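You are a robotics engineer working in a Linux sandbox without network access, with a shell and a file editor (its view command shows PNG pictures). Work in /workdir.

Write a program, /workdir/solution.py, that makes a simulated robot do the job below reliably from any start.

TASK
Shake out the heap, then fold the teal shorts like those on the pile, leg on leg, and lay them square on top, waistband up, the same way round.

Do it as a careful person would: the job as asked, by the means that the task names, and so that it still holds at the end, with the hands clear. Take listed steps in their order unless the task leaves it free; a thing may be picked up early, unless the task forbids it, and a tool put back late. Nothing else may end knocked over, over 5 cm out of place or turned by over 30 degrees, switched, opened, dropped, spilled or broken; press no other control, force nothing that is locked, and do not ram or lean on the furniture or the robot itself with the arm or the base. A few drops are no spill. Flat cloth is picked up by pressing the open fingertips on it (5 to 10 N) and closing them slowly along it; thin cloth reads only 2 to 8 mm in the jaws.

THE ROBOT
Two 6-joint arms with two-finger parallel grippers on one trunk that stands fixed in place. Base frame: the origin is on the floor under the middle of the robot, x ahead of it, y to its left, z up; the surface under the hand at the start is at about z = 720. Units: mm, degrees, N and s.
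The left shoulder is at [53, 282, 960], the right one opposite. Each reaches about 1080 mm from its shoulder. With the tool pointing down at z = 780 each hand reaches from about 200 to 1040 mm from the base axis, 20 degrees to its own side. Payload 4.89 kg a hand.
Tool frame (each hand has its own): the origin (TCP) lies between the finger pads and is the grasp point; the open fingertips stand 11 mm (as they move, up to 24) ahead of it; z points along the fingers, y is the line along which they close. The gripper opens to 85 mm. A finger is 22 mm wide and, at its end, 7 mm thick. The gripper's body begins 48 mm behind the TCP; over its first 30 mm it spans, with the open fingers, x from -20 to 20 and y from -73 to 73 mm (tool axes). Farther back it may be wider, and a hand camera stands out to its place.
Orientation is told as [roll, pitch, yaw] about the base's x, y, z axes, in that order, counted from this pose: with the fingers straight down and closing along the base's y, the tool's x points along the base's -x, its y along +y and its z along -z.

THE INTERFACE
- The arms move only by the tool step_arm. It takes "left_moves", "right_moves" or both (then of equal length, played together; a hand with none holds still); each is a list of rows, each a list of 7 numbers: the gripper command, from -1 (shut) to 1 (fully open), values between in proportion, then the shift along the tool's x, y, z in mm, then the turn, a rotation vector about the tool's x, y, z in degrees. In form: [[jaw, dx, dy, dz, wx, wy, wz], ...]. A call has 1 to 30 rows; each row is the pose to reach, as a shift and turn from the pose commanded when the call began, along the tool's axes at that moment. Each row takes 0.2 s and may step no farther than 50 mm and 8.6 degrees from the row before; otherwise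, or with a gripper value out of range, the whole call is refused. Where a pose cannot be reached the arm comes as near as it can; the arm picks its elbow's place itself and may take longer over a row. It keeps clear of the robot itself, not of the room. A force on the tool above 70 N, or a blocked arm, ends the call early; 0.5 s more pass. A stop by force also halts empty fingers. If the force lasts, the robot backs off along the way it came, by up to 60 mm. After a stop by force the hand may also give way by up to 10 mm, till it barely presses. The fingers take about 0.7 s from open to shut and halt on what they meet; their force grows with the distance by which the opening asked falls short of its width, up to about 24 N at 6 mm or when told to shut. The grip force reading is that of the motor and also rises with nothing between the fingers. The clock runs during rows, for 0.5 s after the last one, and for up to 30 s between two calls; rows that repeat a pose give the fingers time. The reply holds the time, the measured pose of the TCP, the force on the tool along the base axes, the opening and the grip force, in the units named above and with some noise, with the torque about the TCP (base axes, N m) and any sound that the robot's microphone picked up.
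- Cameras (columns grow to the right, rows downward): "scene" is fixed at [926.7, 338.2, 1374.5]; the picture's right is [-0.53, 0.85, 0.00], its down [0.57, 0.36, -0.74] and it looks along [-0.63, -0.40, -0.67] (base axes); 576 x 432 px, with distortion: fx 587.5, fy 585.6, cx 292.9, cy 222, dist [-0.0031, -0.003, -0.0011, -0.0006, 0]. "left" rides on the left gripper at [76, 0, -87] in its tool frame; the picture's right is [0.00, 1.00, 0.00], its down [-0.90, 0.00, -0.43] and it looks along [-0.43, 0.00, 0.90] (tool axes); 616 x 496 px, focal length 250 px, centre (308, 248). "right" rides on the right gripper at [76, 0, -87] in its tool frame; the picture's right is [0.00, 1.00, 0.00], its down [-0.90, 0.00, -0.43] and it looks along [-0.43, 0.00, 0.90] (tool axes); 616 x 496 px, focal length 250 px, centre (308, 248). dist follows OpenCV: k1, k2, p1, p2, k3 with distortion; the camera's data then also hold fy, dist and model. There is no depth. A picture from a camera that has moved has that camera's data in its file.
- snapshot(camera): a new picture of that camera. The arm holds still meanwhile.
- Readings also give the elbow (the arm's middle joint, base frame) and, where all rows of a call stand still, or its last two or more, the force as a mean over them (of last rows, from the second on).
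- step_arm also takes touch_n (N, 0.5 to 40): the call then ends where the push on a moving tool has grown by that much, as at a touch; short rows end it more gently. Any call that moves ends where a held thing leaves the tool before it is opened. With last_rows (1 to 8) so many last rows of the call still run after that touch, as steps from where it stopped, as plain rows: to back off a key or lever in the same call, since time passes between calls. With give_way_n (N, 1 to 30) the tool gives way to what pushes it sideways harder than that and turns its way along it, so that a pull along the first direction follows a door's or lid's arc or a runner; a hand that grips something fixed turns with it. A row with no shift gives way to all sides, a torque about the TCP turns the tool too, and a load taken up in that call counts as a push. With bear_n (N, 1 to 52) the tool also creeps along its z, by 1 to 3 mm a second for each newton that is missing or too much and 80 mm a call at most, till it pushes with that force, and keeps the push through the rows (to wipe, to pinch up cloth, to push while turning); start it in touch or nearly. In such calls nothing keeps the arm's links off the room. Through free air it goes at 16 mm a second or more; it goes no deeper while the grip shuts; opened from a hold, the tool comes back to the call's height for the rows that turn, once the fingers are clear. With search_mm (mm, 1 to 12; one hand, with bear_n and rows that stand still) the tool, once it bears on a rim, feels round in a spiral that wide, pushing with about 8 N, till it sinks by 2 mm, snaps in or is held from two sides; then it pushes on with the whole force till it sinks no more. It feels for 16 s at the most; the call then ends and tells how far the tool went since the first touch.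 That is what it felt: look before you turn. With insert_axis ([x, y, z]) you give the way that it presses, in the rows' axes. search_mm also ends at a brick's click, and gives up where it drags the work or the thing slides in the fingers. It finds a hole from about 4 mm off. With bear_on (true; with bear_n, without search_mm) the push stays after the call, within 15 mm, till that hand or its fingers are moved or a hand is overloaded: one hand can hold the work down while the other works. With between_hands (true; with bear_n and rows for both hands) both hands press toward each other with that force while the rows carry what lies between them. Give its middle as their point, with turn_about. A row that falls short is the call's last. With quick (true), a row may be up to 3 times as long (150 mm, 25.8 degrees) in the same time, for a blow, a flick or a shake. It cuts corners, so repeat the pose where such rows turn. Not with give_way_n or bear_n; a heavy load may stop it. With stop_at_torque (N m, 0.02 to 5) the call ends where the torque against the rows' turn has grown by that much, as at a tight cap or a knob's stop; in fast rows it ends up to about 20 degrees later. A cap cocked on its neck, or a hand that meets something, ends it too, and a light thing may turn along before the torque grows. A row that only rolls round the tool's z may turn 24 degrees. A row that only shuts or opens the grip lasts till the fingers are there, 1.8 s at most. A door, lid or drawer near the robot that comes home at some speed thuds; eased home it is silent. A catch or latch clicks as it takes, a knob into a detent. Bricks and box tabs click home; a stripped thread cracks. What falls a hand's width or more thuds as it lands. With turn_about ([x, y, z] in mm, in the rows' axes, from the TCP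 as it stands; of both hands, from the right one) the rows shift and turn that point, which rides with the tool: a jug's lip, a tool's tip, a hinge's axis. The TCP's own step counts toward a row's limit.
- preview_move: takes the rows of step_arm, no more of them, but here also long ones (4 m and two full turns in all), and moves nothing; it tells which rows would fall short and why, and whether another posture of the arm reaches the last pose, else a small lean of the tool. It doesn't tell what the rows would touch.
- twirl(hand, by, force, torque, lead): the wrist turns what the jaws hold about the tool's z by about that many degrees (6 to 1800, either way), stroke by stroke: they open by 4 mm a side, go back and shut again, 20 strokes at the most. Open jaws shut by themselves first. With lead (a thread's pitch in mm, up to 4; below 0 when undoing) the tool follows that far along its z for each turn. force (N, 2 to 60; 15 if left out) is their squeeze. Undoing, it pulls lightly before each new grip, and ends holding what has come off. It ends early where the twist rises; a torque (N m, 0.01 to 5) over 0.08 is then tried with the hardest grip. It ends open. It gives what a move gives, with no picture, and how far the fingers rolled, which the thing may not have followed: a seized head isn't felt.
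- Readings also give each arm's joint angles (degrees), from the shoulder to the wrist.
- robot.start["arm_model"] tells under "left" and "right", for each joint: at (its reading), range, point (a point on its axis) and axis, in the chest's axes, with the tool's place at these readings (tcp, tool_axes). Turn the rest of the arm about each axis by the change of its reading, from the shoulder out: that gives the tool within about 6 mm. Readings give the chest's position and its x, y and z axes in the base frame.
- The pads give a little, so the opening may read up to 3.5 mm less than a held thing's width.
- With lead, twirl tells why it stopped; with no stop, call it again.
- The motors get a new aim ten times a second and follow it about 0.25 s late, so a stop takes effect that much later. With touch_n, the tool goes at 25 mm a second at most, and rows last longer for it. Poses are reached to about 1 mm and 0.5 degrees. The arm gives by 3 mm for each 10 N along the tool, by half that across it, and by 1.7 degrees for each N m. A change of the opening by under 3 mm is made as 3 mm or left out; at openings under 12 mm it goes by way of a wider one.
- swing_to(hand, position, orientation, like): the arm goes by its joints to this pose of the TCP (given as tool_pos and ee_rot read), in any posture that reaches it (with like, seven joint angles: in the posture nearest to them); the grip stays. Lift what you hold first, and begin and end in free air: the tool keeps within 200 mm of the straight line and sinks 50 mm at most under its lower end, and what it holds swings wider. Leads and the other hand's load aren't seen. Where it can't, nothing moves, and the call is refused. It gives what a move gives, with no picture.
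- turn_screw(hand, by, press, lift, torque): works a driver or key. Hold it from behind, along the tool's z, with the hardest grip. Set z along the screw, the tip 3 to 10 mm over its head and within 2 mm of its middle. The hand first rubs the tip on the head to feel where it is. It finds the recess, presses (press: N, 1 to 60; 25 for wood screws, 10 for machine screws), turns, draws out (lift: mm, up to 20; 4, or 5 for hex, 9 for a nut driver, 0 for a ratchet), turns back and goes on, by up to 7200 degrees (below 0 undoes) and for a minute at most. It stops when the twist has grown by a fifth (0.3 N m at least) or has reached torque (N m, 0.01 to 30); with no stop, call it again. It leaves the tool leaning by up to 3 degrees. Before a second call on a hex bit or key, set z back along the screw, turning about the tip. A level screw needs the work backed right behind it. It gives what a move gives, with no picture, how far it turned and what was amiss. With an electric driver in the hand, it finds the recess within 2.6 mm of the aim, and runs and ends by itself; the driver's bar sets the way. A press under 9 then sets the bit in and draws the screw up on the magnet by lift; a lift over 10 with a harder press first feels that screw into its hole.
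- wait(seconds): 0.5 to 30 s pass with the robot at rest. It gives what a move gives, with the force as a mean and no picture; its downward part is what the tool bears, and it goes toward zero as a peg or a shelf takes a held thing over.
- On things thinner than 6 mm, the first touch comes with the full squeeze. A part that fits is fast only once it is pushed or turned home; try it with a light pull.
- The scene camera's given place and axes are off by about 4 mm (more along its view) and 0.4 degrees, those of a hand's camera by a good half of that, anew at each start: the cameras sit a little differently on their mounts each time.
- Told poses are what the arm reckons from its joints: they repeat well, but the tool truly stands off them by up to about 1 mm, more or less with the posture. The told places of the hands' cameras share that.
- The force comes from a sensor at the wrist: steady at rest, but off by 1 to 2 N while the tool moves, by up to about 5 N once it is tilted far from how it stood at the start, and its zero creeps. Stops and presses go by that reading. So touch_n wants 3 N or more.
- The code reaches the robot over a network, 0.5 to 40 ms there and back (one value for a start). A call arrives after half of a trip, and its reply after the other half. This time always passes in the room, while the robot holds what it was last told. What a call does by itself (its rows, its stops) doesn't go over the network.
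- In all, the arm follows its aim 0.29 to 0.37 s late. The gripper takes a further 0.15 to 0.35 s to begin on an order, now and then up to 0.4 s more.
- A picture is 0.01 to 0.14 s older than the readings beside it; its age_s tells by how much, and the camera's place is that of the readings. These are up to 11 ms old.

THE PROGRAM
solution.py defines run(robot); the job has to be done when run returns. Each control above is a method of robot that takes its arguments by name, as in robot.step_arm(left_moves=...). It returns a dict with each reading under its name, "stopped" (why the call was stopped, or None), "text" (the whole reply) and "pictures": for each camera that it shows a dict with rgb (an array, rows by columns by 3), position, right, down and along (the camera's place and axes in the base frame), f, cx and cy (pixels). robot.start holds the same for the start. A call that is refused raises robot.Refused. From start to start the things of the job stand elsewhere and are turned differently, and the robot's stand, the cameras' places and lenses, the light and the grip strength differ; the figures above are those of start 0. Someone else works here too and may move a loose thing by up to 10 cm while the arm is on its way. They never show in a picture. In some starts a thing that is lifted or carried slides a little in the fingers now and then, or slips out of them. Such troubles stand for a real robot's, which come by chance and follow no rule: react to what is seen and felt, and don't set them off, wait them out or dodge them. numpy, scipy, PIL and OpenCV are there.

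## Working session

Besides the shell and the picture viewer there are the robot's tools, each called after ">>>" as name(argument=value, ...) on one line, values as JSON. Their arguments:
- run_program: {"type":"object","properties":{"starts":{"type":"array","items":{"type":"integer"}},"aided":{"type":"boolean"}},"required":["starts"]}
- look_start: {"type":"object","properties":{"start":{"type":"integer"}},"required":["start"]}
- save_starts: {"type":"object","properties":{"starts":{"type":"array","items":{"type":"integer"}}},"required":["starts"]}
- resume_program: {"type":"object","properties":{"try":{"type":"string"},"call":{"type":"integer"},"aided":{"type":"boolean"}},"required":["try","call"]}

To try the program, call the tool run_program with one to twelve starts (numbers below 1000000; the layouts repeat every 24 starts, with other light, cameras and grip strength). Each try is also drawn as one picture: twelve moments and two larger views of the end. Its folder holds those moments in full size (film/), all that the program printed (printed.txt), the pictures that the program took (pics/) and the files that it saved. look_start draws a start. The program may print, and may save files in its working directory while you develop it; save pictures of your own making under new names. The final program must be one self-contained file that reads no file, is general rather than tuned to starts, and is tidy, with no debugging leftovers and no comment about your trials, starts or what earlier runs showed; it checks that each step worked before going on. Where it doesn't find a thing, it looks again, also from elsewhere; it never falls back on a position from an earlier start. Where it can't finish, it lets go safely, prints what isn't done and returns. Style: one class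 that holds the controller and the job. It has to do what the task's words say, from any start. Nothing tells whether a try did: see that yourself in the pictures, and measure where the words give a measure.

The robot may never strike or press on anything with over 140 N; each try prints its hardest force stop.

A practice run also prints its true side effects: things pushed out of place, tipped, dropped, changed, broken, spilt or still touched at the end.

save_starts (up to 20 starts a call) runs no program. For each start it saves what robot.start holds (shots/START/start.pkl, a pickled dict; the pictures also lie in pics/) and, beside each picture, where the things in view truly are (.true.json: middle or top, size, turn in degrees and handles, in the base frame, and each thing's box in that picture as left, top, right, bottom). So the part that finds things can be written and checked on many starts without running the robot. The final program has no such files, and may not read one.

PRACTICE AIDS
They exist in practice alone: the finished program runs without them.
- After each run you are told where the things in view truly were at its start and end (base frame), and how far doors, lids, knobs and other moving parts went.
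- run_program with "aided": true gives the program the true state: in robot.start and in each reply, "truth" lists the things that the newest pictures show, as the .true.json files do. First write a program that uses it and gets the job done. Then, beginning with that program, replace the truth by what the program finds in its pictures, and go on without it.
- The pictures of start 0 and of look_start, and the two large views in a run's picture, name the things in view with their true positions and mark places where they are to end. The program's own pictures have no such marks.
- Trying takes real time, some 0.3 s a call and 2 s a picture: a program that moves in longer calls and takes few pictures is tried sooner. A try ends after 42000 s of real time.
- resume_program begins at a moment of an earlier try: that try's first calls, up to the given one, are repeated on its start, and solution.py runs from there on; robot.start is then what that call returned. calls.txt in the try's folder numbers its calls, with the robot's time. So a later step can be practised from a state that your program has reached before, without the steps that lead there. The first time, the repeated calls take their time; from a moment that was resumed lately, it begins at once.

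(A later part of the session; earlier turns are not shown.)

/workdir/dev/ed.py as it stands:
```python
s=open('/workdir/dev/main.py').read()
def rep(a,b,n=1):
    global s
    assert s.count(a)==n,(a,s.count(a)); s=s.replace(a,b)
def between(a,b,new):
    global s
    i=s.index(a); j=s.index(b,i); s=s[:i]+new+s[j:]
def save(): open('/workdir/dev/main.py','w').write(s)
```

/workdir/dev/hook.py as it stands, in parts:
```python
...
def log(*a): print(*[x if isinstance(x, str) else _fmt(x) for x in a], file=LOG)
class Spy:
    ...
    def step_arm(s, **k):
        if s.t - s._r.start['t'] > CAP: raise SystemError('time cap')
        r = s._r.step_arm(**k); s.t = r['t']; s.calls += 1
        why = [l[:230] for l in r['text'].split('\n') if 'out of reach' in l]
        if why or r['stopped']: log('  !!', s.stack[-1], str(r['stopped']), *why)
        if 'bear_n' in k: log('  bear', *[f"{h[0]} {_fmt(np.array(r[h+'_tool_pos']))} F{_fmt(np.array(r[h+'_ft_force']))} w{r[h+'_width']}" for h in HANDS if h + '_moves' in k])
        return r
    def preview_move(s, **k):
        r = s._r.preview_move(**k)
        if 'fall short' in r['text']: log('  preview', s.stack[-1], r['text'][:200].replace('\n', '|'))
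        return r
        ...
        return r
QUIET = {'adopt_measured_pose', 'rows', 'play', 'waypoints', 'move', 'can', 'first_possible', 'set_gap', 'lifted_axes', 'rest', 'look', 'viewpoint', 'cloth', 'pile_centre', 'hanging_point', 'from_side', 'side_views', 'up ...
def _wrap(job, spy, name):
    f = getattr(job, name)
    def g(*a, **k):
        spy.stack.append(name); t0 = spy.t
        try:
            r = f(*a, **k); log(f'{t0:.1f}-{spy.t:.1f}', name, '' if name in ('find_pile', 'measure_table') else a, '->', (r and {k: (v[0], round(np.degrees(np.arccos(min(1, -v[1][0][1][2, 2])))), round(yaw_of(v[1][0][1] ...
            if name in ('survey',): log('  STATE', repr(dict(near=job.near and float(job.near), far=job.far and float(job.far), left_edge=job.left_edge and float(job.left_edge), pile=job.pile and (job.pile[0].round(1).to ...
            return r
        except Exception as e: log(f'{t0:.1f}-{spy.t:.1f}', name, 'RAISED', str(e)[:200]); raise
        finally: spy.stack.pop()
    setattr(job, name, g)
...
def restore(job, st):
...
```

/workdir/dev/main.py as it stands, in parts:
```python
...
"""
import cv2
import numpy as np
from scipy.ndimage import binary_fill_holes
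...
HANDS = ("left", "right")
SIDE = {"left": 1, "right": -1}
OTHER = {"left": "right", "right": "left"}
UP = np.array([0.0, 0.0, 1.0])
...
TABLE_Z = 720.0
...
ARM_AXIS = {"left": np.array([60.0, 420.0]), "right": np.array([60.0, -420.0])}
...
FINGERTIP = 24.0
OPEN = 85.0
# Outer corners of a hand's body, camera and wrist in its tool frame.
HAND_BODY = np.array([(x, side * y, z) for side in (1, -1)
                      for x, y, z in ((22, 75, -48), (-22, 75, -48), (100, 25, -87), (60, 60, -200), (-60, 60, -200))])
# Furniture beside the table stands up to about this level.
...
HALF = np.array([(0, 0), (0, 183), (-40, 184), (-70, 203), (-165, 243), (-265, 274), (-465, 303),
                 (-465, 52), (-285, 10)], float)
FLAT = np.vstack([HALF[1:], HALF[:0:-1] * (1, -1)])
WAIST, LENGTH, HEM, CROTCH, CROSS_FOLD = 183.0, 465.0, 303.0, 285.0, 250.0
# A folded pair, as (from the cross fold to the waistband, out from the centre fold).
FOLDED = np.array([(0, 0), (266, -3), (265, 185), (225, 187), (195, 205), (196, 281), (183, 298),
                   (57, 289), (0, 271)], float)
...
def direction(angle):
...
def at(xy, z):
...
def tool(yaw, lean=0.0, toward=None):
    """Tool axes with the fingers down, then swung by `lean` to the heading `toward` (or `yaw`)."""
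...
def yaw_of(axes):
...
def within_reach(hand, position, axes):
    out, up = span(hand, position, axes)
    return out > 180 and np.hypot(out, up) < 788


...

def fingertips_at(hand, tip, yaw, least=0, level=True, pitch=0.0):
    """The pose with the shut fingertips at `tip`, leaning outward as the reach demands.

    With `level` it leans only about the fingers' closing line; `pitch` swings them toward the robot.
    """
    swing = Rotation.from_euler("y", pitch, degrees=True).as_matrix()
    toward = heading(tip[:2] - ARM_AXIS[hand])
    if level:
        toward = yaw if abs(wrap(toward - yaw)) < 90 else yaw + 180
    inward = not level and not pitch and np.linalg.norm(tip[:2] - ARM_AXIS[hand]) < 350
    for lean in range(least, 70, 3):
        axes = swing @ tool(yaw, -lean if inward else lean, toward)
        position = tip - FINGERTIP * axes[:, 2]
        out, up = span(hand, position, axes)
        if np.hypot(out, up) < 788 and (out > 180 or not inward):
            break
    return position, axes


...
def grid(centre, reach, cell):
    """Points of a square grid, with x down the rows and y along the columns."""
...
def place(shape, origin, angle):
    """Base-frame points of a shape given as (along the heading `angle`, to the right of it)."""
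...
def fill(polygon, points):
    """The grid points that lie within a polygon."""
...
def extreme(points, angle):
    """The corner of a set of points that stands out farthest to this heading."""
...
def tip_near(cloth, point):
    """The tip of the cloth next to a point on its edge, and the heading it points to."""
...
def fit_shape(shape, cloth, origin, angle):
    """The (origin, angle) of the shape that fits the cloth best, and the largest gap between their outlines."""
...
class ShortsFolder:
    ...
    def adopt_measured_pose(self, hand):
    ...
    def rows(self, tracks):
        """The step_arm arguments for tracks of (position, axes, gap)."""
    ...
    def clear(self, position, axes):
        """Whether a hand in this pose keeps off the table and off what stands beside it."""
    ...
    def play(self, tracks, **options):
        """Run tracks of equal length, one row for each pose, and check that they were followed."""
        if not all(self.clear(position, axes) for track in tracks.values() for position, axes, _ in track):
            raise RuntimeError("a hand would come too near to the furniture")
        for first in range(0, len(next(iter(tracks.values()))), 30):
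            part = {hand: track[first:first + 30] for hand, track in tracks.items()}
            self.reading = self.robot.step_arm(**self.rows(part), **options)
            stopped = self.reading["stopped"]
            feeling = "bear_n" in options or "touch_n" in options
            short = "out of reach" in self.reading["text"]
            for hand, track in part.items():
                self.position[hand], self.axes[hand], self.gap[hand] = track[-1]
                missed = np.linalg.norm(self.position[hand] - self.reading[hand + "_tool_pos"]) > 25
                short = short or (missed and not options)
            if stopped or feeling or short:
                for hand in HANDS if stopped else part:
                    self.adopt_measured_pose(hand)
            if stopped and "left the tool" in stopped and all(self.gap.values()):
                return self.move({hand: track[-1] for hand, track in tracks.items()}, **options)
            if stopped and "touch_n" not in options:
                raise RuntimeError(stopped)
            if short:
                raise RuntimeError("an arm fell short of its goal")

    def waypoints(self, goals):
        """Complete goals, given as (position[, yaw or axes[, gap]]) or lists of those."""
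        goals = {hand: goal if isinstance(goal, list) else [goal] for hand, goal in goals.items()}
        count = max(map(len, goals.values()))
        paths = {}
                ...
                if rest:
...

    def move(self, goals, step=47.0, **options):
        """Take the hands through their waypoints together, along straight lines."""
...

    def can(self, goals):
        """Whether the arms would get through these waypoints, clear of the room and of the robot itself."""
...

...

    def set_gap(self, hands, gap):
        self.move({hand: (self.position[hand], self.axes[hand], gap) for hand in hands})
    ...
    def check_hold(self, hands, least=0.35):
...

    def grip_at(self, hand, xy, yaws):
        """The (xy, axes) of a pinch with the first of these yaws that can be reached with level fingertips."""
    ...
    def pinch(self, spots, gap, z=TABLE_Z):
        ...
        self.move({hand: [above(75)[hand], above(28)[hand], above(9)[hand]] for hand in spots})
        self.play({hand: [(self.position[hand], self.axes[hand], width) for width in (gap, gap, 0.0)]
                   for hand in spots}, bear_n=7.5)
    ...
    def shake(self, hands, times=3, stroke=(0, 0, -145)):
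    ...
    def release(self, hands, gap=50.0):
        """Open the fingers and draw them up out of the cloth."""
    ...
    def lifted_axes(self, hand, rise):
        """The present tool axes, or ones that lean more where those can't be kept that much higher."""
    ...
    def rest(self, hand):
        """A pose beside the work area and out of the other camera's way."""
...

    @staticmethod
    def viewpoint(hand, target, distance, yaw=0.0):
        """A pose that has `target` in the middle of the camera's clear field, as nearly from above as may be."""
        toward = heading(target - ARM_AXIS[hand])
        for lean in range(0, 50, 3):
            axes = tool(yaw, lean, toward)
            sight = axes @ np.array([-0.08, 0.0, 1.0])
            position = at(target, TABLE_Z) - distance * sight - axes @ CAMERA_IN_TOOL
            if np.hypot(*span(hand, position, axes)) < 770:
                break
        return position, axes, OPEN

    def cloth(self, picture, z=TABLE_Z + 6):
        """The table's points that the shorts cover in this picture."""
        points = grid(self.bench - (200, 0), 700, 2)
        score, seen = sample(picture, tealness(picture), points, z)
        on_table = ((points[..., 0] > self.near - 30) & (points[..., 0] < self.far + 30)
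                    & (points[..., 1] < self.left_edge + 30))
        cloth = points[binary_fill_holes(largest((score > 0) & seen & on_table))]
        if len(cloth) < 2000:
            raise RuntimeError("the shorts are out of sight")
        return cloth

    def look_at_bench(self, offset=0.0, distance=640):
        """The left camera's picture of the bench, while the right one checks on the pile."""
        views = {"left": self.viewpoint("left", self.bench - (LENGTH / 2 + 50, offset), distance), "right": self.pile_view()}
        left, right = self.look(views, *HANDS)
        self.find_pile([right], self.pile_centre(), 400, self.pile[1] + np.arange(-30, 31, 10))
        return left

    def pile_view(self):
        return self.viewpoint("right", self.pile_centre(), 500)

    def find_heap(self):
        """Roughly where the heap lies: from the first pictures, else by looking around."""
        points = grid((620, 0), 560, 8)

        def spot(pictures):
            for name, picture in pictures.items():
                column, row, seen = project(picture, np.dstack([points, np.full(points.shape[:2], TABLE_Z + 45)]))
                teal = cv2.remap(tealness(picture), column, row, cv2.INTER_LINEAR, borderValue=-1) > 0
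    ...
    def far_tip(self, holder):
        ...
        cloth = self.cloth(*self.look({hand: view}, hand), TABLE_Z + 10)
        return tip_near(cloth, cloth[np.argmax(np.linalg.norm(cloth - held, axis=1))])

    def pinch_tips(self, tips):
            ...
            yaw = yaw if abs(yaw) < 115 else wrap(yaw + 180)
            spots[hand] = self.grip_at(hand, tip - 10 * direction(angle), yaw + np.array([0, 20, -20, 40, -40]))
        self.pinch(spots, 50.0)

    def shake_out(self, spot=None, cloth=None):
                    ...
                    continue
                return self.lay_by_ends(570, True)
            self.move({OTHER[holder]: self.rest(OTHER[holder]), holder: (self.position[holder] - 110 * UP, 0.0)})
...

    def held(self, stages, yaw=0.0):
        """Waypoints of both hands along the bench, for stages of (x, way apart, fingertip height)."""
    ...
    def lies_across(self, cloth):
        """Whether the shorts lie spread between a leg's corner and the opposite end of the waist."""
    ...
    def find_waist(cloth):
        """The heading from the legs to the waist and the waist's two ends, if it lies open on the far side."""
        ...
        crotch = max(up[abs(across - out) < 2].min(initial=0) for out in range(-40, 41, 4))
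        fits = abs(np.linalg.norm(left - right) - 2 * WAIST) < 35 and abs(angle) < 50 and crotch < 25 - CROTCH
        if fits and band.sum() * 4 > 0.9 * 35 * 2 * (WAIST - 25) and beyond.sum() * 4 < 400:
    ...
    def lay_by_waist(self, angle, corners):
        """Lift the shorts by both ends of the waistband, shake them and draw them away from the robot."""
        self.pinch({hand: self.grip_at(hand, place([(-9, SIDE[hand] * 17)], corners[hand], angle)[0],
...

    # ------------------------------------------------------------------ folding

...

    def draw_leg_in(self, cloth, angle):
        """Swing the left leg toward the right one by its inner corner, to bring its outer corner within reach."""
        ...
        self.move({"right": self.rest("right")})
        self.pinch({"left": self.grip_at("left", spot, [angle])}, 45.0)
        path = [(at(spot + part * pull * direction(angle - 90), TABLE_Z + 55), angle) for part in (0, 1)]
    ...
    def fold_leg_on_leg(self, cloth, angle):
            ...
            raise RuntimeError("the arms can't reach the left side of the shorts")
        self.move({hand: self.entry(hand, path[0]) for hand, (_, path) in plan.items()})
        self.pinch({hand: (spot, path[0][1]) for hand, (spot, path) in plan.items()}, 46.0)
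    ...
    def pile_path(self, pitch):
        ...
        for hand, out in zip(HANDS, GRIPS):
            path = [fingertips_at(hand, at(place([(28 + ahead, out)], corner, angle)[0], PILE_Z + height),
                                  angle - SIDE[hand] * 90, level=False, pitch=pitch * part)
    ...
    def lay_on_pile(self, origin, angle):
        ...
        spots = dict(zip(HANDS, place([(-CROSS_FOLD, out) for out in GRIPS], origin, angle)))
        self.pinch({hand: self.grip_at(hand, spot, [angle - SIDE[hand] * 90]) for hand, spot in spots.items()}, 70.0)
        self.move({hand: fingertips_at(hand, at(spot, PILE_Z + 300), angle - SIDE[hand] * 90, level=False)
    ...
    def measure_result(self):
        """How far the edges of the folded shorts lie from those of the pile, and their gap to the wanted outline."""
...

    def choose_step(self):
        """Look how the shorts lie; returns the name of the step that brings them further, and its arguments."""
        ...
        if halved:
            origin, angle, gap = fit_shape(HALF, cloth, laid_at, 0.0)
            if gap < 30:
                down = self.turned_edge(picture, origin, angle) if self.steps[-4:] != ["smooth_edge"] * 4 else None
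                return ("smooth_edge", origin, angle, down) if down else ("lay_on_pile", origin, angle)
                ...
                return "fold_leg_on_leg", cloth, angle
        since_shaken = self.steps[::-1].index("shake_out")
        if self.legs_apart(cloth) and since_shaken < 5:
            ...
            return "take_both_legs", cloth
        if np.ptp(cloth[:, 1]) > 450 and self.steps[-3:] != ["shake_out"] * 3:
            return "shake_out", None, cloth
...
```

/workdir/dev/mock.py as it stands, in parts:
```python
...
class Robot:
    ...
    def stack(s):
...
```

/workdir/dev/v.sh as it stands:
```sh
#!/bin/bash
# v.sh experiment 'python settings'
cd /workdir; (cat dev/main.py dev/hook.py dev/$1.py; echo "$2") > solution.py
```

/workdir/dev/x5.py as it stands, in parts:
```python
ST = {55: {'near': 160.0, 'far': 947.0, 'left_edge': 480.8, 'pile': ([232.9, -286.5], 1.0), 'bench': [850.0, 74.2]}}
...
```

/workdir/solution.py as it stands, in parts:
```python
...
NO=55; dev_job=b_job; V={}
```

View /workdir/pics/m.png

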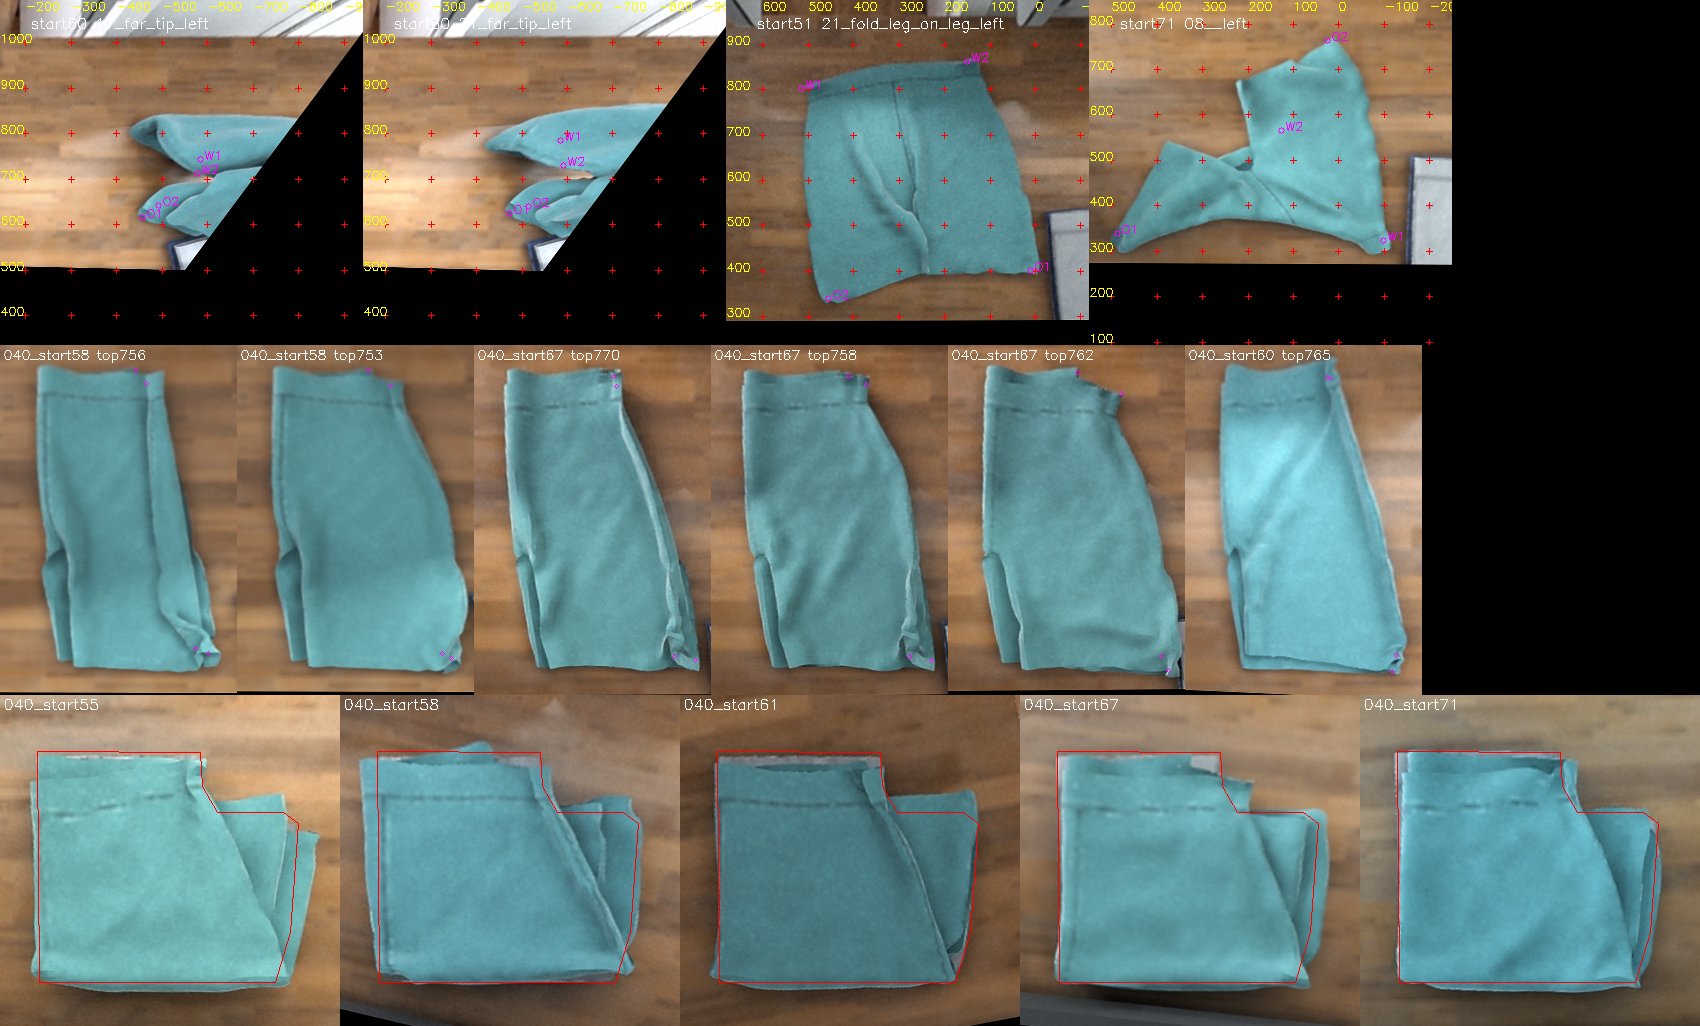

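```bash
cd /workdir; cp dev/main.py dev/main_v3.py; grep plan_fold runs/040_start60/log.txt | grep -v preview | head -2 | cut -c1-200; cat > /tmp/e.py <<'E'
exec(open('/workdir/dev/ed.py').read())
between('''            stopped = self.reading["stopped"]''','''    def waypoints(self, goals):''','''            stopped, missed = self.reading["stopped"], 0.0
            for hand, track in part.items():
                self.position[hand], self.axes[hand], self.gap[hand] = track[-1]
                missed = max(missed, np.linalg.norm(self.position[hand] - self.reading[hand + "_tool_pos"]))
            short = "out of reach" in self.reading["text"] or (missed > 25 and not options)
            if stopped or short or "bear_n" in options or "touch_n" in options:
                for hand in HANDS if stopped else part:
                    self.adopt_measured_pose(hand)
            if stopped and "left the tool" in stopped and all(self.gap.values()):
                return self.move({hand: track[-1] for hand, track in tracks.items()}, **options)
            if stopped and ("touch_n" not in options or "passed its limit" in stopped):
                raise RuntimeError(stopped)
            if short and missed > 25:
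                raise RuntimeError("an arm fell short of its goal")

''')
between('''    def can(self, goals):''','''    def set_gap(self''','''    def can(self, goals, margin=0.0):
        """Whether the arms would get through these waypoints, clear of the room and, by a margin, of each other."""
        paths = self.waypoints(goals)
        if not all(self.clear(position, axes) for path in paths.values() for position, axes, _ in path):
            return False
        if margin:
            left, right = paths["left"], paths["right"]
            shifts = [margin * (b[0] - a[0]) / np.linalg.norm(b[0] - a[0]) for a, b in zip(left, right)]
            paths = {hand: [(position + SIDE[hand] * shift, *rest) for (position, *rest), shift in zip(path, shifts)]
                     for hand, path in paths.items()}
        return "fall short" not in self.robot.preview_move(**self.rows(paths))["text"]

    def first_possible(self, choices):
        """The first of these goals for both hands that leaves some room between the arms, else that can be reached."""
        possible = []
        for goals in filter(self.can, choices):
            if self.can(goals, 12):
                return goals
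            possible.append(goals)
        if not possible:
            raise RuntimeError("the arms can't reach the place")
        return possible[-1]

''')
between('''    def grip_at(self''','''        self.play({hand: [(self.position[hand], self.axes[hand], width)''','''    def grip_at(self, hand, spots, yaws, gap=50.0):
        """The (xy, axes) of a pinch at the first of these spots and yaws that level fingertips can get at."""
        for xy, yaw in product(spots, yaws):
            fingers = place(list(product((-12, 12), (-gap / 2 - 12, gap / 2 + 12))), xy, yaw)
            if min(map(self.gap_to_pile, fingers)) < 12:
                continue
            for lean in sorted(range(-36, 37, 3), key=abs):
                axes = tool(yaw, lean)
                low, high = (at(xy, TABLE_Z + height) - 17 * axes[:, 2] for height in (5, 75))
                if within_reach(hand, low, axes) and within_reach(hand, high, axes) and self.clear(low, axes):
                    return xy, axes
        raise RuntimeError("a corner of the shorts is out of reach")

    def pinch(self, spots, gap):
        """Feel down to flat cloth, at (xy, axes) for each hand, press the fingertips on it and shut them."""
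        def above(*heights):
            return {hand: [(at(xy, TABLE_Z + height) - 17 * axes[:, 2], axes, gap) for height in heights]
                    for hand, (xy, axes) in spots.items()}

        self.move(above(75, 42))
        self.move(above(9), touch_n=7)
        if any(self.position[hand][2] > goal[0][0][2] + 16 for hand, goal in above(9).items()):
            raise RuntimeError("something is in the fingers' way")
''')
rep("import cv2\nimport numpy","from itertools import product\n\nimport cv2\nimport numpy")
rep('''        return tip_near(cloth, cloth[np.argmax(np.linalg.norm(cloth - held, axis=1))])
''','''        away = np.linalg.norm(cloth - held, axis=1) * (SIDE[holder] * (held[1] - cloth[:, 1]) > 0)
        return tip_near(cloth, cloth[np.argmax(away)])
''')
rep('''            spots[hand] = self.grip_at(hand, tip - 10 * direction(angle), yaw + np.array([0, 20, -20, 40, -40]))
''','''            spots[hand] = self.grip_at(hand, [tip - inset * direction(angle) for inset in (10, 22, 35)],
                                       yaw + np.array([0, 20, -20, 40, -40]))
''')
rep('''                return self.lay_by_ends(570, True)''','''                return self.lay_by_ends(570, tangled=True)''')
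between('''    def held(self, stages''','''    @staticmethod
    def ends(cloth)''','''    @staticmethod
    def held(y, yaw, stages):
        """Poses of both shut hands either side of y, for stages of (x, way apart, fingertip height, lean)."""
        return {hand: [(*fingertips_at(hand, at((x, y + SIDE[hand] * apart / 2), TABLE_Z + height),
                                       -SIDE[hand] * yaw, int(lean), level=False), 0.0)
                       for x, apart, height, lean in stages] for hand in HANDS}

    def carry(self, goals, step=47.0):
        self.move(goals, step)
        self.check_hold(goals)

    def swing_down(self, y, yaw, width, hang, turn, end):
        """Shake the shorts between both hands and lay them down, the hands going out to x = turn and back to x = end.

        The cloth swings like a pendulum. The hands go out for half a swing and then drop, so that
        its lower edge lands while it points outward and is not tucked under.
        """
        out = np.sign(turn - end)
        hover = turn - out * 210
        self.carry(self.held(y, yaw, [(hover, width - 90 * (yaw == 0), 620, 30)]))
        self.shake(HANDS)
        self.carry(self.held(y, yaw, [(hover, width, hang + 75, 30)] * 5))
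        stages = [(turn - out * back, width, hang + rise, 30)
                  for back, rise in ((140, 68), (70, 61), (0, 55), (70, -35), (140, -125))]
        stages += list(np.linspace(stages[-1], (end, width, 34, 0), 8)[1:])
        self.play(self.held(y, yaw, stages), quick=True)
        self.check_hold(HANDS)
        self.release(HANDS)

    def lay_by_ends(self, width, tangled):
        """Shake the shorts by the two corners in hand and lay them down with these toward the robot."""
        y = self.bench[1] + np.clip(self.left_edge - self.bench[1] - 350, 0, 25)
        end = max(self.near + 45, 355 if y < 280 else 325)
        self.carry({hand: (self.position[hand] + 100 * UP, self.lifted_axes(hand, 100)) for hand in HANDS})
        if tangled:
            self.carry(self.held(y, 0, [(end + 150, 300, 716, 0)]))
            self.shake(HANDS, 3, (100, 0, -105))
        self.swing_down(y, 0, width, 450 if tangled else 425, min(end + 450, self.far - 110), end)

''')
rep("crotch < 25 - CROTCH","crotch < 45 - CROTCH")
between('''        """Lift the shorts by both ends of the waistband''','''    # ------------------------------------------------------------------ folding''','''        """Lift the shorts by both ends of the waistband, shake them and lay them flat on the bench."""
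        self.pinch({hand: self.grip_at(hand, place([(-9, SIDE[hand] * 17)], corners[hand], angle),
                                       angle - SIDE[hand] * np.array([90, 70, 50])) for hand in HANDS}, 50.0)
        width = np.linalg.norm(corners["left"] - corners["right"]) - 36
        x, y = (corners["left"][0] + corners["right"][0]) / 2, self.bench[1]
        self.carry(self.held(y, 90, [(x - 70, width, 200, 0)]))
        self.swing_down(y, 90, width, 460, self.bench[0] - 460, self.bench[0] - 5)

''')
between('''    @staticmethod
    def fold_path(''','''    def draw_leg_in(''','''    @staticmethod
    def fold_path(hand, source, target, angle, down, skew=0, lean=0, swing=0, lead=0):
        """The spot to pinch, and the arc that takes a corner of the left side onto its mate.

        `down` is 1 at the waist and -1 at the hem. The hand is turned by `skew`; it leans outward by
        `lean` at first and by `swing` more on the way, so that one arm passes under the other. The
        arc's second pose lies `lead` degrees along it.
        """
        along, inside = 24 - skew * 0.2, 2 + skew * 0.12
        turn = -down * skew
        start = place([(-down * along, inside)], source, angle)[0]
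        end = place([(-down * (along - 3), -inside)], target, angle)[0] + (29 - 3 * down) * direction(angle + 90 - turn)
        path = []
        for phase in (0, *np.linspace(np.radians(lead), np.pi, 10)):
            height = 18 + 0.27 * np.linalg.norm(end - start) * np.sin(phase)
            tip = at(start + (end - start) * (1 - np.cos(phase)) / 2, TABLE_Z + height)
            least = lean * (1 if down > 0 else 1 - phase / np.pi) + swing * np.sin(phase)
            pose = fingertips_at(hand, tip, angle + turn * np.cos(phase), int(least), level=phase == 0)
            path.append((*pose, 46.0))
        return start, path

    def fold_plans(self, cloth, angle):
        """Ways to fold: the waist's hand, the spot that each hand pinches, and the waypoints of both.

        The hands get ready (waypoints 0, 1), one pinches the hem and leads (2, 3), the other pinches
        the waist (4), and they go over together. The right hand comes in low, from its own side.
        """
        waist = extreme(cloth, angle + 40), extreme(cloth, angle - 40), angle, 1
        hem = extreme(cloth, angle + 140), extreme(cloth, angle - 140), angle, -1
        styles = (0, 0, 30), (0, 15, 30), (30, 15, 30), (55, 25, 25), (0, 0, 0)
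        for lead, style, far in product((0, 45, 65), styles, HANDS):
            near = OTHER[far]
            spots, paths = {}, {}
            spots[far], paths[far] = self.fold_path(far, *waist, lean=24)
            spots[near], paths[near] = self.fold_path(near, *hem, *style, lead)
            if any(path[0][1][2, 2] > -np.cos(np.radians(34)) for path in paths.values()):
                continue
            waiting = *fingertips_at(far, at(spots[far], TABLE_Z + 260), angle, 24, level=False), 46.0
            position, *rest = paths[near][0]
            above = position + 55 * UP, *rest
            entry = above if near == "left" else (at((position[0], self.bench[1] - 400), TABLE_Z + 180), *rest)
            yield far, spots, {far: [waiting] * 4 + paths[far][1:],
                               near: [entry, above, *paths[near][:2], *paths[near][1:]]}

    def plan_fold(self, cloth, angle):
        """The first way to fold that the arms can follow, if possible with room between them; else None."""
        for margin in (12, 0):
            for plan in self.fold_plans(cloth, angle):
                if self.can(plan[2], margin):
                    return plan

''')
rep('''self.grip_at("left", spot, [angle])''','''self.grip_at("left", [spot], [angle])''')
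between('''        self.move({hand: self.entry(hand, path[0])''','''    @staticmethod
    def turned_edge''','''        far, spots, paths = plan
        near = OTHER[far]
        self.move({hand: path[:2] for hand, path in paths.items()})
        self.pinch({near: (spots[near], paths[near][2][1])}, 46.0)
        self.carry({near: paths[near][3][:2]})
        self.pinch({far: (spots[far], paths[far][4][1])}, 46.0)
        self.carry({hand: [pose[:2] for pose in path[5:]] for hand, path in paths.items()})
        self.release(HANDS)

''')
rep("250.0\n# A folded","256.0\n# A folded")
rep("(28 + ahead, out)","(33 + ahead, out)")
rep('''        self.pinch({hand: self.grip_at(hand, spot, [angle - SIDE[hand] * 90]) for hand, spot in spots.items()}, 70.0)''','''        self.pinch({hand: self.grip_at(hand, [spot], [angle - SIDE[hand] * 90], 70.0)
                    for hand, spot in spots.items()}, 70.0)''')
between('''        since_shaken = self.steps''','''        if np.ptp(cloth[:, 1]) > 450''','''        if self.steps[::-1].index("shake_out") < 8:
            legs_apart = self.legs_apart(cloth)
            waist = self.find_waist(cloth) if legs_apart or last == "lay_by_waist" else None
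            if waist and self.run_of("lay_by_waist") < 3:
                return "lay_by_waist", *waist
            if (legs_apart and self.run_of("take_both_legs") < 2) or (last == "shake_out" and self.lies_across(cloth)):
                return "take_both_legs", cloth
''')
rep('''and self.steps[-3:] != ["shake_out"] * 3:''','''and self.run_of("shake_out") < 3:''')
rep('''if self.steps[-4:] != ["smooth_edge"] * 4 else None''','''if self.run_of("smooth_edge") < 3 else None''')
rep('''            origin, angle, gap = fit_shape(HALF, cloth, laid_at, 0.0)
            if gap < 30:''','''            origin, angle, gap = fit_shape(HALF, cloth, laid_at, 0.0)
            if gap < 35:''')
rep('''            if gap < 30:
                return "fold_leg_on_leg"''','''            if gap < 24 + 4 * self.steps.count("lay_by_waist"):
                return "fold_leg_on_leg"''')
rep('''    def choose_step(self):''','''    def run_of(self, name):
        """How many times in a row this step has just been taken."""
        return len(list(takewhile(name.__eq__, reversed(self.steps))))

    def choose_step(self):''')
rep("import product","import product, takewhile")
save()
E
python3 /tmp/e.py; cp dev/main.py solution.py
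sed -i "s/'entry', 'fold_path'/'run_of', 'fold_plans', 'fold_path'/; s/(r and {k: (v\[0\], round(np.degrees(np.arccos(min(1, -v\[1\]\[0\]\[1\]\[2, 2\])))), round(yaw_of(v\[1\]\[0\]\[1\]))) for k, v in r.items()})/(r and (r[0], r[1], _plan(r)))/" dev/hook.py
python3 - <<'E'
s=open('/workdir/dev/hook.py').read()
s=s.replace("def _wrap(job","def _plan(r):\n    P = r[2][OTHER[r[0]]]; return f'lean{np.degrees(np.arccos(min(1, -P[2][1][2, 2]))):.0f} yaw{yaw_of(P[2][1]):.0f} lead{np.linalg.norm(P[3][0] - P[2][0]):.0f}'\ndef _wrap(job")
s=s.replace("if 'fall short' in r['text']: log(","if 'fall short' in r['text'] and s.stack[-1] != 'plan_fold': log(")
s=s.replace("if why or r['stopped']: log","if k.get('quick') and s.stack[-1] == 'swing_down': log('  swing took', s.t - t0)\n        if why or r['stopped']: log").replace("r = s._r.step_arm(**k); s.t","t0 = s.t; r = s._r.step_arm(**k); s.t")
open('/workdir/dev/hook.py','w').write(s)
E
(for k in "0 1 2 3 4 5 6 7 8 9 10 11" "12 13 14 15 16 17 18 19 20 21 22 23"; do python3 dev/mock.py $k > "/tmp/mock_${k%% *}.txt" 2>&1 & done; wait); cat /tmp/mock_{0,12}.txt | cut -c1-250 | uniq -c
```

```text
149.4-149.4 plan_fold (<(56423, 2)>, -1.52) -> {left:([826, 64], 24, -2), right:([418, 178], 15, 28)}
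    r = f(*a, **k); log(f'{t0:.1f}-{spy.t:.1f}', name, '' if name in ('find_pile', 'measure_table') else a, '->', (r and {k: (v[0], round(np.degrees(np.arccos(min(1, -v[1][0][1][2, 2])))), round(yaw_o
      1 Traceback (most recent call last):
      1   File "/workdir/dev/mock.py", line 68, in <module>
      1     r=Robot(no); M.run(r); print(no,r.state,int(r.t),r.calls,r.job.bench.round(),*r.warn)
      1                  ~~~~~^^^
      1   File "/workdir/solution.py", line 933, in run
      1     ShortsFolder(robot).work()
      1     ~~~~~~~~~~~~~~~~~~~~~~~~^^
      1   File "/workdir/solution.py", line 922, in work
      1     getattr(self, name)(*arguments)
      1     ~~~~~~~~~~~~~~~~~~~^^^^^^^^^^^^
      1   File "/workdir/solution.py", line 729, in lay_by_waist
      1     self.swing_down(y, 90, width, 460, self.bench[0] - 460, self.bench[0] - 5)
      1     ~~~~~~~~~~~~~~~^^^^^^^^^^^^^^^^^^^^^^^^^^^^^^^^^^^^^^^^^^^^^^^^^^^^^^^^^^^
      1   File "/workdir/solution.py", line 664, in swing_down
      1     self.play(self.held(y, yaw, stages), quick=True)
      1     ~~~~~~~~~^^^^^^^^^^^^^^^^^^^^^^^^^^^^^^^^^^^^^^^
      1   File "/workdir/solution.py", line 263, in play
      1     self.reading = self.robot.step_arm(**self.rows(part), **options)
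      1                    ~~~~~~~~~~~~~~~~~~~^^^^^^^^^^^^^^^^^^^^^^^^^^^^^^
      1   File "/workdir/dev/mock.py", line 35, in step_arm
      1     assert -1<=j<=1 and np.linalg.norm(p-s.p[h])<=50*q and np.degrees(Rot.from_matrix(s.R[h].T@R).magnitude())<=8.6*q,(h,p,s.p[h])
      1            ^^^^^^^^^^^^^^^^^^^^^^^^^^^^^^^^^^^^^^^^^^^^^^^^^^^^^^^^^^^^^^^^^^^^^^^^^^^^^^^^^^^^^^^^^^^^^^^^^^^^^^^^^^
      1 AssertionError: ('left', array([ 401.98328397,  438.06965764, 1255.78460969]), array([ 448.01138494,  436.91388849, 1261.78460969]))
      1 12 done 133 66 [ 850. -114.] ('reach', 'right', ['carry', 'fold_leg_on_leg'], [400.0, -316.0, 859.0], [147.0, 99.0])
      1 13 done 132 66 [850.  60.]
      1 Traceback (most recent call last):
      1   File "/workdir/dev/mock.py", line 68, in <module>
      1     r=Robot(no); M.run(r); print(no,r.state,int(r.t),r.calls,r.job.bench.round(),*r.warn)
      1                  ~~~~~^^^
      1   File "/workdir/solution.py", line 933, in run
      1     ShortsFolder(robot).work()
      1     ~~~~~~~~~~~~~~~~~~~~~~~~^^
      1   File "/workdir/solution.py", line 922, in work
      1     getattr(self, name)(*arguments)
      1     ~~~~~~~~~~~~~~~~~~~^^^^^^^^^^^^
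      1   File "/workdir/solution.py", line 729, in lay_by_waist
      1     self.swing_down(y, 90, width, 460, self.bench[0] - 460, self.bench[0] - 5)
      1     ~~~~~~~~~~~~~~~^^^^^^^^^^^^^^^^^^^^^^^^^^^^^^^^^^^^^^^^^^^^^^^^^^^^^^^^^^^
      1   File "/workdir/solution.py", line 664, in swing_down
      1     self.play(self.held(y, yaw, stages), quick=True)
      1     ~~~~~~~~~^^^^^^^^^^^^^^^^^^^^^^^^^^^^^^^^^^^^^^^
      1   File "/workdir/solution.py", line 263, in play
      1     self.reading = self.robot.step_arm(**self.rows(part), **options)
      1                    ~~~~~~~~~~~~~~~~~~~^^^^^^^^^^^^^^^^^^^^^^^^^^^^^^
      1   File "/workdir/dev/mock.py", line 35, in step_arm
      1     assert -1<=j<=1 and np.linalg.norm(p-s.p[h])<=50*q and np.degrees(Rot.from_matrix(s.R[h].T@R).magnitude())<=8.6*q,(h,p,s.p[h])
      1            ^^^^^^^^^^^^^^^^^^^^^^^^^^^^^^^^^^^^^^^^^^^^^^^^^^^^^^^^^^^^^^^^^^^^^^^^^^^^^^^^^^^^^^^^^^^^^^^^^^^^^^^^^^
      1 AssertionError: ('left', array([ 401.80458423,  357.54930347, 1255.78460969]), array([ 448.13404581,  361.49471608, 1261.78460969]))
```

```bash
cd /workdir; cat > /tmp/e.py <<'E'
exec(open('/workdir/dev/ed.py').read())
rep("def fingertips_at(hand, tip, yaw, least=0, level=True, pitch=0.0):","def fingertips_at(hand, tip, yaw, least=0, level=True, pitch=0.0, reach=REACH):")
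rep("if np.hypot(out, up) < 788 and (out","if np.hypot(out, up) < reach and (out")
rep("np.hypot(out, up) < 788\n","np.hypot(out, up) < REACH\n")
rep("OPEN = 85.0\n","OPEN = 85.0\n# How far an arm may be stretched, and how far if it is to move briskly.\nREACH, BRISK = 788.0, 725.0\n")
rep("fingertip height, lean)","fingertip height, reach)")
rep("-SIDE[hand] * yaw, int(lean), level=False), 0.0)","-SIDE[hand] * yaw, level=False, reach=reach), 0.0)")
rep("for x, apart, height, lean in stages]","for x, apart, height, reach in stages]")
rep("620, 30)","620, BRISK)"); rep("hang + 75, 30)","hang + 75, BRISK)"); rep("hang + rise, 30)","hang + rise, BRISK)")
rep("(end, width, 34, 0)","(end, width, 34, REACH)"); rep("716, 0)","716, REACH)"); rep("200, 0)]","200, REACH)]")
save()
E
python3 /tmp/e.py; cp dev/main.py solution.py
cat > dev/mk.sh <<'E'
#!/bin/bash
cd /workdir; cp dev/main.py solution.py
(for k in "0 1 2 3 4 5 6 7 8 9 10 11" "12 13 14 15 16 17 18 19 20 21 22 23"; do python3 dev/mock.py $k > "/tmp/mock_${k%% *}.txt" 2>&1 & done; wait); cat /tmp/mock_{0,12}.txt | cut -c1-250 | uniq -c
E
chmod +x dev/mk.sh; dev/mk.sh
```

```text
      1 0 done 142 74 [850. 273.]
      1 1 done 133 66 [876. 110.]
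      1 2 done 133 66 [850. 145.]
      1 3 done 143 74 [850. 319.]
      1 4 done 134 66 [830.  78.]
      1 5 done 133 66 [826. 110.]
      1 6 done 132 66 [850. 173.]
      1 7 done 132 66 [850.  79.]
      1 8 done 133 66 [830. 102.]
      1 9 done 132 66 [850. 106.]
      1 10 done 144 74 [850. 262.]
      1 11 done 132 66 [850. 150.] ('reach', 'right', ['fold_leg_on_leg', 'work'], [397.0, -252.0, 900.0], [145.0, 89.0])
      1 12 done 134 66 [ 850. -114.] ('reach', 'right', ['carry', 'fold_leg_on_leg'], [400.0, -316.0, 859.0], [147.0, 99.0])
      1 13 done 132 66 [850.  60.]
      1 14 done 132 66 [850. 197.]
      1 15 done 132 66 [850. 114.]
      1 16 done 133 66 [850. 151.] ('reach', 'right', ['fold_leg_on_leg', 'work'], [397.0, -249.0, 900.0], [147.0, 89.0])
      1 17 done 133 66 [850. 138.]
      1 18 done 144 74 [792. 424.]
      1 19 done 133 66 [818. 202.]
      1 20 done 132 66 [822. 203.] ('reach', 'right', ['fold_leg_on_leg', 'work'], [366.0, -197.0, 900.0], [144.0, 113.0])
      1 21 done 132 66 [850. 229.]
      1 22 done 132 66 [944. 143.]
      1 23 done 132 66 [850. 200.]
```

```bash
cd /workdir; cat > /tmp/e.py <<'E'
exec(open('/workdir/dev/ed.py').read())
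between('''            position, *rest = paths[near][0]''','''            yield far, spots''','''            position, axes, gap = paths[near][0]
            above = position + 55 * UP, axes, gap
            entry = above if near == "left" else ((position[0], self.bench[1] - 400, TABLE_Z + 180), angle, gap)
''')
save()
E
python3 /tmp/e.py
cat >> dev/x5.py <<'E'
def prev(job):
    job.near, job.far, job.left_edge = 160, 1300, 1000; job.pile = (np.array([300., -900]), 0)
    for b in [(850, -121), (850, 60), (826, 104), (876, 110), (944, 143), (820, 200), (850, 229), (850, 273), (850, 319), (814, 425)]:
        b = job.bench = np.array(b, float)
        job.move({'left': job.viewpoint('left', b - (LENGTH / 2 + 50, 0), 640), 'right': job.rest('right')})
        P = grid(b - (230, 0), 400, 2); out = []
        r = np.linalg.norm(b + (-465, 303) - ARM_AXIS['right'])
        for pull in ((0,) if b[1] < 200 else (0, 60, 100, 140, 200)):
            S = FLAT.copy(); k = S[:, 1] < -100; f = -S[k, 0] / 465
            S[k, 1] += pull * f; S[k, 0] -= pull * 0.42
            cloth = P[fill(place(S, b, 0), P)]
            res = []
            for margin in (12, 0):
                for plan in job.fold_plans(cloth, 0.):
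                    if job.can(plan[2], margin): res.append(f'm{margin} {plan[0]} {_plan(plan)}'); break
                if res: break
            out.append(f'{pull}: ' + (res[0] if res else 'none'))
        log(b, f'r{r:.0f}', ' | '.join(out))
        W = job.held(b[1], 90, [(b[0] - 170, 330, 200, REACH), (b[0] - 250, 330, 620, BRISK), (b[0] - 250, 330, 475, BRISK), (b[0] - 390, 330, 521, BRISK), (b[0] - 460, 330, 515, BRISK), (b[0] - 390, 330, 425, BRISK), (b[0] - 320, 330, 335, BRISK), (b[0] - 160, 330, 180, 755), (b[0] - 5, 330, 34, REACH)])
        log('   W', job.can(W), job.can(W, 12), job.can(W, 25))
E
dev/v.sh x5 "dev_job=prev"
```

```text
(no output)
```

>>> run_program(starts=[18], aided=true)

```text
start 18: the program ran to its end; ended at 19 s after 76 calls; force stops 0; side effects: none; picture: runs/043_start18/film.png
truly, at the start (base frame, mm): teal shorts middle [680.0, 356.0, 752.0], its own corners (two of the hem, then the upper outer ends) [[692.0, 404.0, 721.0], [581.0, 400.0, 721.0], [559.0, 287.0, 725.0], [696.0, 257.0, 723.0]], the middle of its top edge [600.0, 334.0, 721.0], 18% lying open; folded grey shorts middle [554.0, -70.0, 744.0], turned -92.0 degrees; folded blue shorts middle [543.0, -74.0, 728.0], turned -93.0 degrees
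truly, at the end (base frame, mm): teal shorts middle [680.0, 356.0, 752.0], its own corners (two of the hem, then the upper outer ends) [[692.0, 404.0, 721.0], [581.0, 400.0, 721.0], [559.0, 287.0, 725.0], [696.0, 257.0, 723.0]], the middle of its top edge [600.0, 334.0, 721.0], 18% lying open; folded grey shorts middle [554.0, -70.0, 744.0], turned -92.0 degrees; folded blue shorts middle [543.0, -74.0, 728.0], turned -93.0 degrees
```

```bash
cd /workdir; d=$(ls -d runs/* | tail -1); grep -v "preview" $d/log.txt | cut -c1-260 | head -40; grep "preview" $d/log.txt | tail -4 | cut -c1-260
```

```text
[850, -121] r684 0: m12 left lean0 yaw-0 lead0
   W True True True
[850, 60] r848 0: m12 left lean0 yaw-0 lead0
   W True True True
[826, 104] r880 0: m12 left lean0 yaw-0 lead0
   W True True True
[876, 110] r904 0: m12 left lean9 yaw0 lead0
   W True True True
[944, 143] r962 0: m12 left lean21 yaw30 lead0
   W True True True
[820, 200] r969 0: m12 left lean24 yaw30 lead0 | 60: m12 left lean12 yaw0 lead0 | 100: m12 left lean0 yaw-0 lead0 | 140: m12 left lean0 yaw-0 lead0 | 200: m12 left lean0 yaw-0 lead0
   W True True True
[850, 229] r1006 0: m12 left lean28 yaw55 lead0 | 60: m12 left lean15 yaw30 lead0 | 100: m12 left lean6 yaw0 lead0 | 140: m12 left lean0 yaw-0 lead0 | 200: m12 left lean0 yaw-0 lead0
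   W True True True
[850, 273] r1048 0: none | 60: m12 left lean30 yaw30 lead0 | 100: m12 left lean15 yaw30 lead0 | 140: m12 left lean6 yaw0 lead0 | 200: m12 left lean0 yaw-0 lead0
   W True True True
[850, 319] r1092 0: none | 60: none | 100: m12 left lean25 yaw55 lead0 | 140: m12 left lean25 yaw55 lead0 | 200: m12 left lean0 yaw-0 lead0
   W True True True
[814, 425] r1184 0: none | 60: none | 100: none | 140: none | 200: none
   W True True True
  preview  left hand would fall short: row 5 (row 5: the arm would meet the other arm; short by 138.0 mm and 4.0 degrees; another posture of the arm reaches the last pose)|right hand would fall short: row 2, 3, 
  preview  left hand would fall short: row 5 (row 5: the arm would meet the other arm; short by 242.0 mm and 6.0 degrees; another posture of the arm reaches the last pose)|right hand would fall short: row 2, 3, 
  preview  left hand would fall short: row 5 (row 5: the arm would meet the other arm; short by 138.0 mm and 4.0 degrees; another posture of the arm reaches the last pose)|right hand would fall short: row 2, 3, 
  preview  left hand would fall short: row 5, 6 (row 5: the arm would meet the other arm; short by 230.0 mm and 6.0 degrees; another posture of the arm reaches the last pose)|right hand would fall short: row 2, 
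```

```bash
cd /workdir; tail -3 runs/042_start55/calls.txt; cat >> dev/x5.py <<'E'
def go_job(job):
    restore(job, ST[NO]); job.steps = list(V['steps'])
    for _ in range(V['n']):
        name, *a = job.choose_step(); job.steps.append(name); getattr(job, name)(*a)
        if name == 'lay_on_pile': job.measure_result(); return
    job.choose_step()
E
dev/v.sh x5 "NO=55; dev_job=go_job; V=dict(steps=['shake_out','take_both_legs'], n=5)"
```

```text
49 116.2 s step_arm
50 116.2 s snapshot
51 116.2 s snapshot
```

>>> resume_program(try="042_start55", call=48, aided=true)

```text
start 55: the program ran to its end; ended at 202 s after 48 calls; force stops 0; side effects: none; picture: runs/044_start55/film.png
truly, at the start (base frame, mm): teal shorts middle [567.0, -66.0, 752.0], its own corners (two of the hem, then the upper outer ends) [[585.0, -20.0, 721.0], [474.0, -10.0, 721.0], [438.0, -120.0, 725.0], [570.0, -166.0, 723.0]], the middle of its top edge [485.0, -77.0, 721.0], 18% lying open; folded grey shorts middle [373.0, -434.0, 744.0], turned -88.0 degrees; folded blue shorts middle [363.0, -438.0, 728.0], turned -89.0 degrees
truly, at the end (base frame, mm): teal shorts middle [358.0, -413.0, 763.0], its own corners (two of the hem, then the upper outer ends) [[409.0, -552.0, 754.0], [446.0, -587.0, 763.0], [505.0, -455.0, 756.0], [495.0, -442.0, 781.0]], the middle of its top edge [489.0, -272.0, 771.0], 30% lying open; folded grey shorts middle [373.0, -434.0, 744.0], turned -88.0 degrees; folded blue shorts middle [363.0, -438.0, 728.0], turned -89.0 degrees
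```

```bash
cd /workdir; d=$(ls -d runs/* | tail -1); cut -c1-220 $d/log.txt | head -50; cat > dev/story.sh <<'E'
#!/bin/bash
# story.sh rundir : all bench pictures of a run, then the result
cd /workdir; d=$1; fs=$(ls $d/snap_*__left.pkl); n=$(echo $fs | wc -w); python3 dev/om.py $((n<5?n:5)) ${2:-2.0} $fs; cp pics/m.png pics/a.png
ls $d/snap_*measure* >/dev/null 2>&1 && python3 dev/fin.py 1 1.0 $d && python3 -c "
import cv2,numpy as np
I=[cv2.imread('pics/%s.png'%k) for k in 'am'];H=max(a.shape[0] for a in I);p=lambda x:np.pad(x,((0,H-x.shape[0]),(0,0),(0,0)));cv2.imwrite('pics/m.png',np.hstack([p(a) for a in I]))"
E
chmod +x dev/story.sh; dev/story.sh $d
```

```text
  snap 1 t=116.2 truth [[298, 323, 723], [292, -216, 723], [718, -117, 724], [744, 235, 736]] 0.74 754.0
  snap 2 t=116.2 truth [[298, 323, 723], [292, -216, 723], [718, -117, 724], [744, 235, 736]] 0.74 754.0
116.2-116.2 find_waist (<(44542, 2)>) -> (-4.27, {left:[739, 234], right:[713, -117]})
  bear l [730, 216, 747] F[-2, 0, 10] w10.4 r [705, -98, 747] F[-1, -1, 8] w4.8
129.4-131.8 shake ((left, right)) -> None w (9.60, 4.40)
  swing took 3.20
126.8-140.8 swing_down (74, 90, 315, 460, 390, 845) -> None
116.2-140.8 lay_by_waist (-4.27, {left:[739, 234], right:[713, -117]}) -> None
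  snap 3 t=144.4 truth [[397, 326, 735], [415, -213, 732], [862, -113, 731], [868, 256, 737]] 0.9 749.0
  snap 4 t=144.4 truth [[397, 326, 735], [415, -213, 732], [862, -113, 731], [868, 256, 737]] 0.9 749.0
  fit FLAT ([865, 73], 1.24, 23)
144.4-144.4 plan_fold (<(54226, 2)>, 1.24) -> (left, {left:[845, 253], right:[417, 340]}, lean0 yaw1 lead0)
  bear r [418, 339, 746] F[1, 0, 8] w4.0
  !! fold_leg_on_leg stopped in row 1 (left hand): the force on the tool changed by as much as was asked; the commanded pose now lies on the row's line, as far along as the tool got
  bear l [839, 252, 749] F[-1, -2, 8] w6.0
144.4-171.4 fold_leg_on_leg (<(54226, 2)>, 1.24) -> None
  snap 5 t=173.8 truth [[418, -193, 734], [416, -219, 733], [874, -104, 725], [857, -100, 746]] 0.48 749.0
  snap 6 t=173.8 truth [[418, -193, 734], [416, -219, 733], [874, -104, 725], [857, -100, 746]] 0.48 749.0
  fit HALF ([877, 75], -1.56, 17)
173.8-173.8 turned_edge (<pic>, [877, 75], -1.56) -> None
  bear l [621, 57, 750] F[1, 0, 8] w8.4 r [615, -163, 749] F[-1, 0, 9] w6.0
  snap 7 t=189.7 truth [[509, -535, 868], [561, -568, 842], [575, -459, 794], [610, -442, 815]] 0.09 1061.0
  snap 8 t=189.7 truth [[509, -535, 868], [561, -569, 842], [575, -459, 794], [610, -442, 815]] 0.09 1061.0
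  preview lay_on_pile left hand would fall short: row 4, 5, 6 (row 4: the arm would meet the other arm; short by 26.0 mm and 0.0 degrees; no clear posture reaches the last pose from here; it does with the tool turned by 
  preview lay_on_pile left hand would fall short: row 5 (row 5: the arm would meet the other arm; short by 15.0 mm and 0.0 degrees; another posture of the arm reaches the last pose)
173.8-197.6 lay_on_pile ([877, 75], -1.56) -> None
  snap 9 t=202.1 truth [[409, -552, 754], [446, -587, 763], [505, -455, 756], [495, -442, 781]] 0.3 795.0
  fit FOLDED ([224, -296], 4.60, 20)
197.6-202.1 measure_result () -> ([[-6, -7], [-4, 11]], ([224, -296], 4.60, 20)) PILE ([233, -286], 1.00)
```

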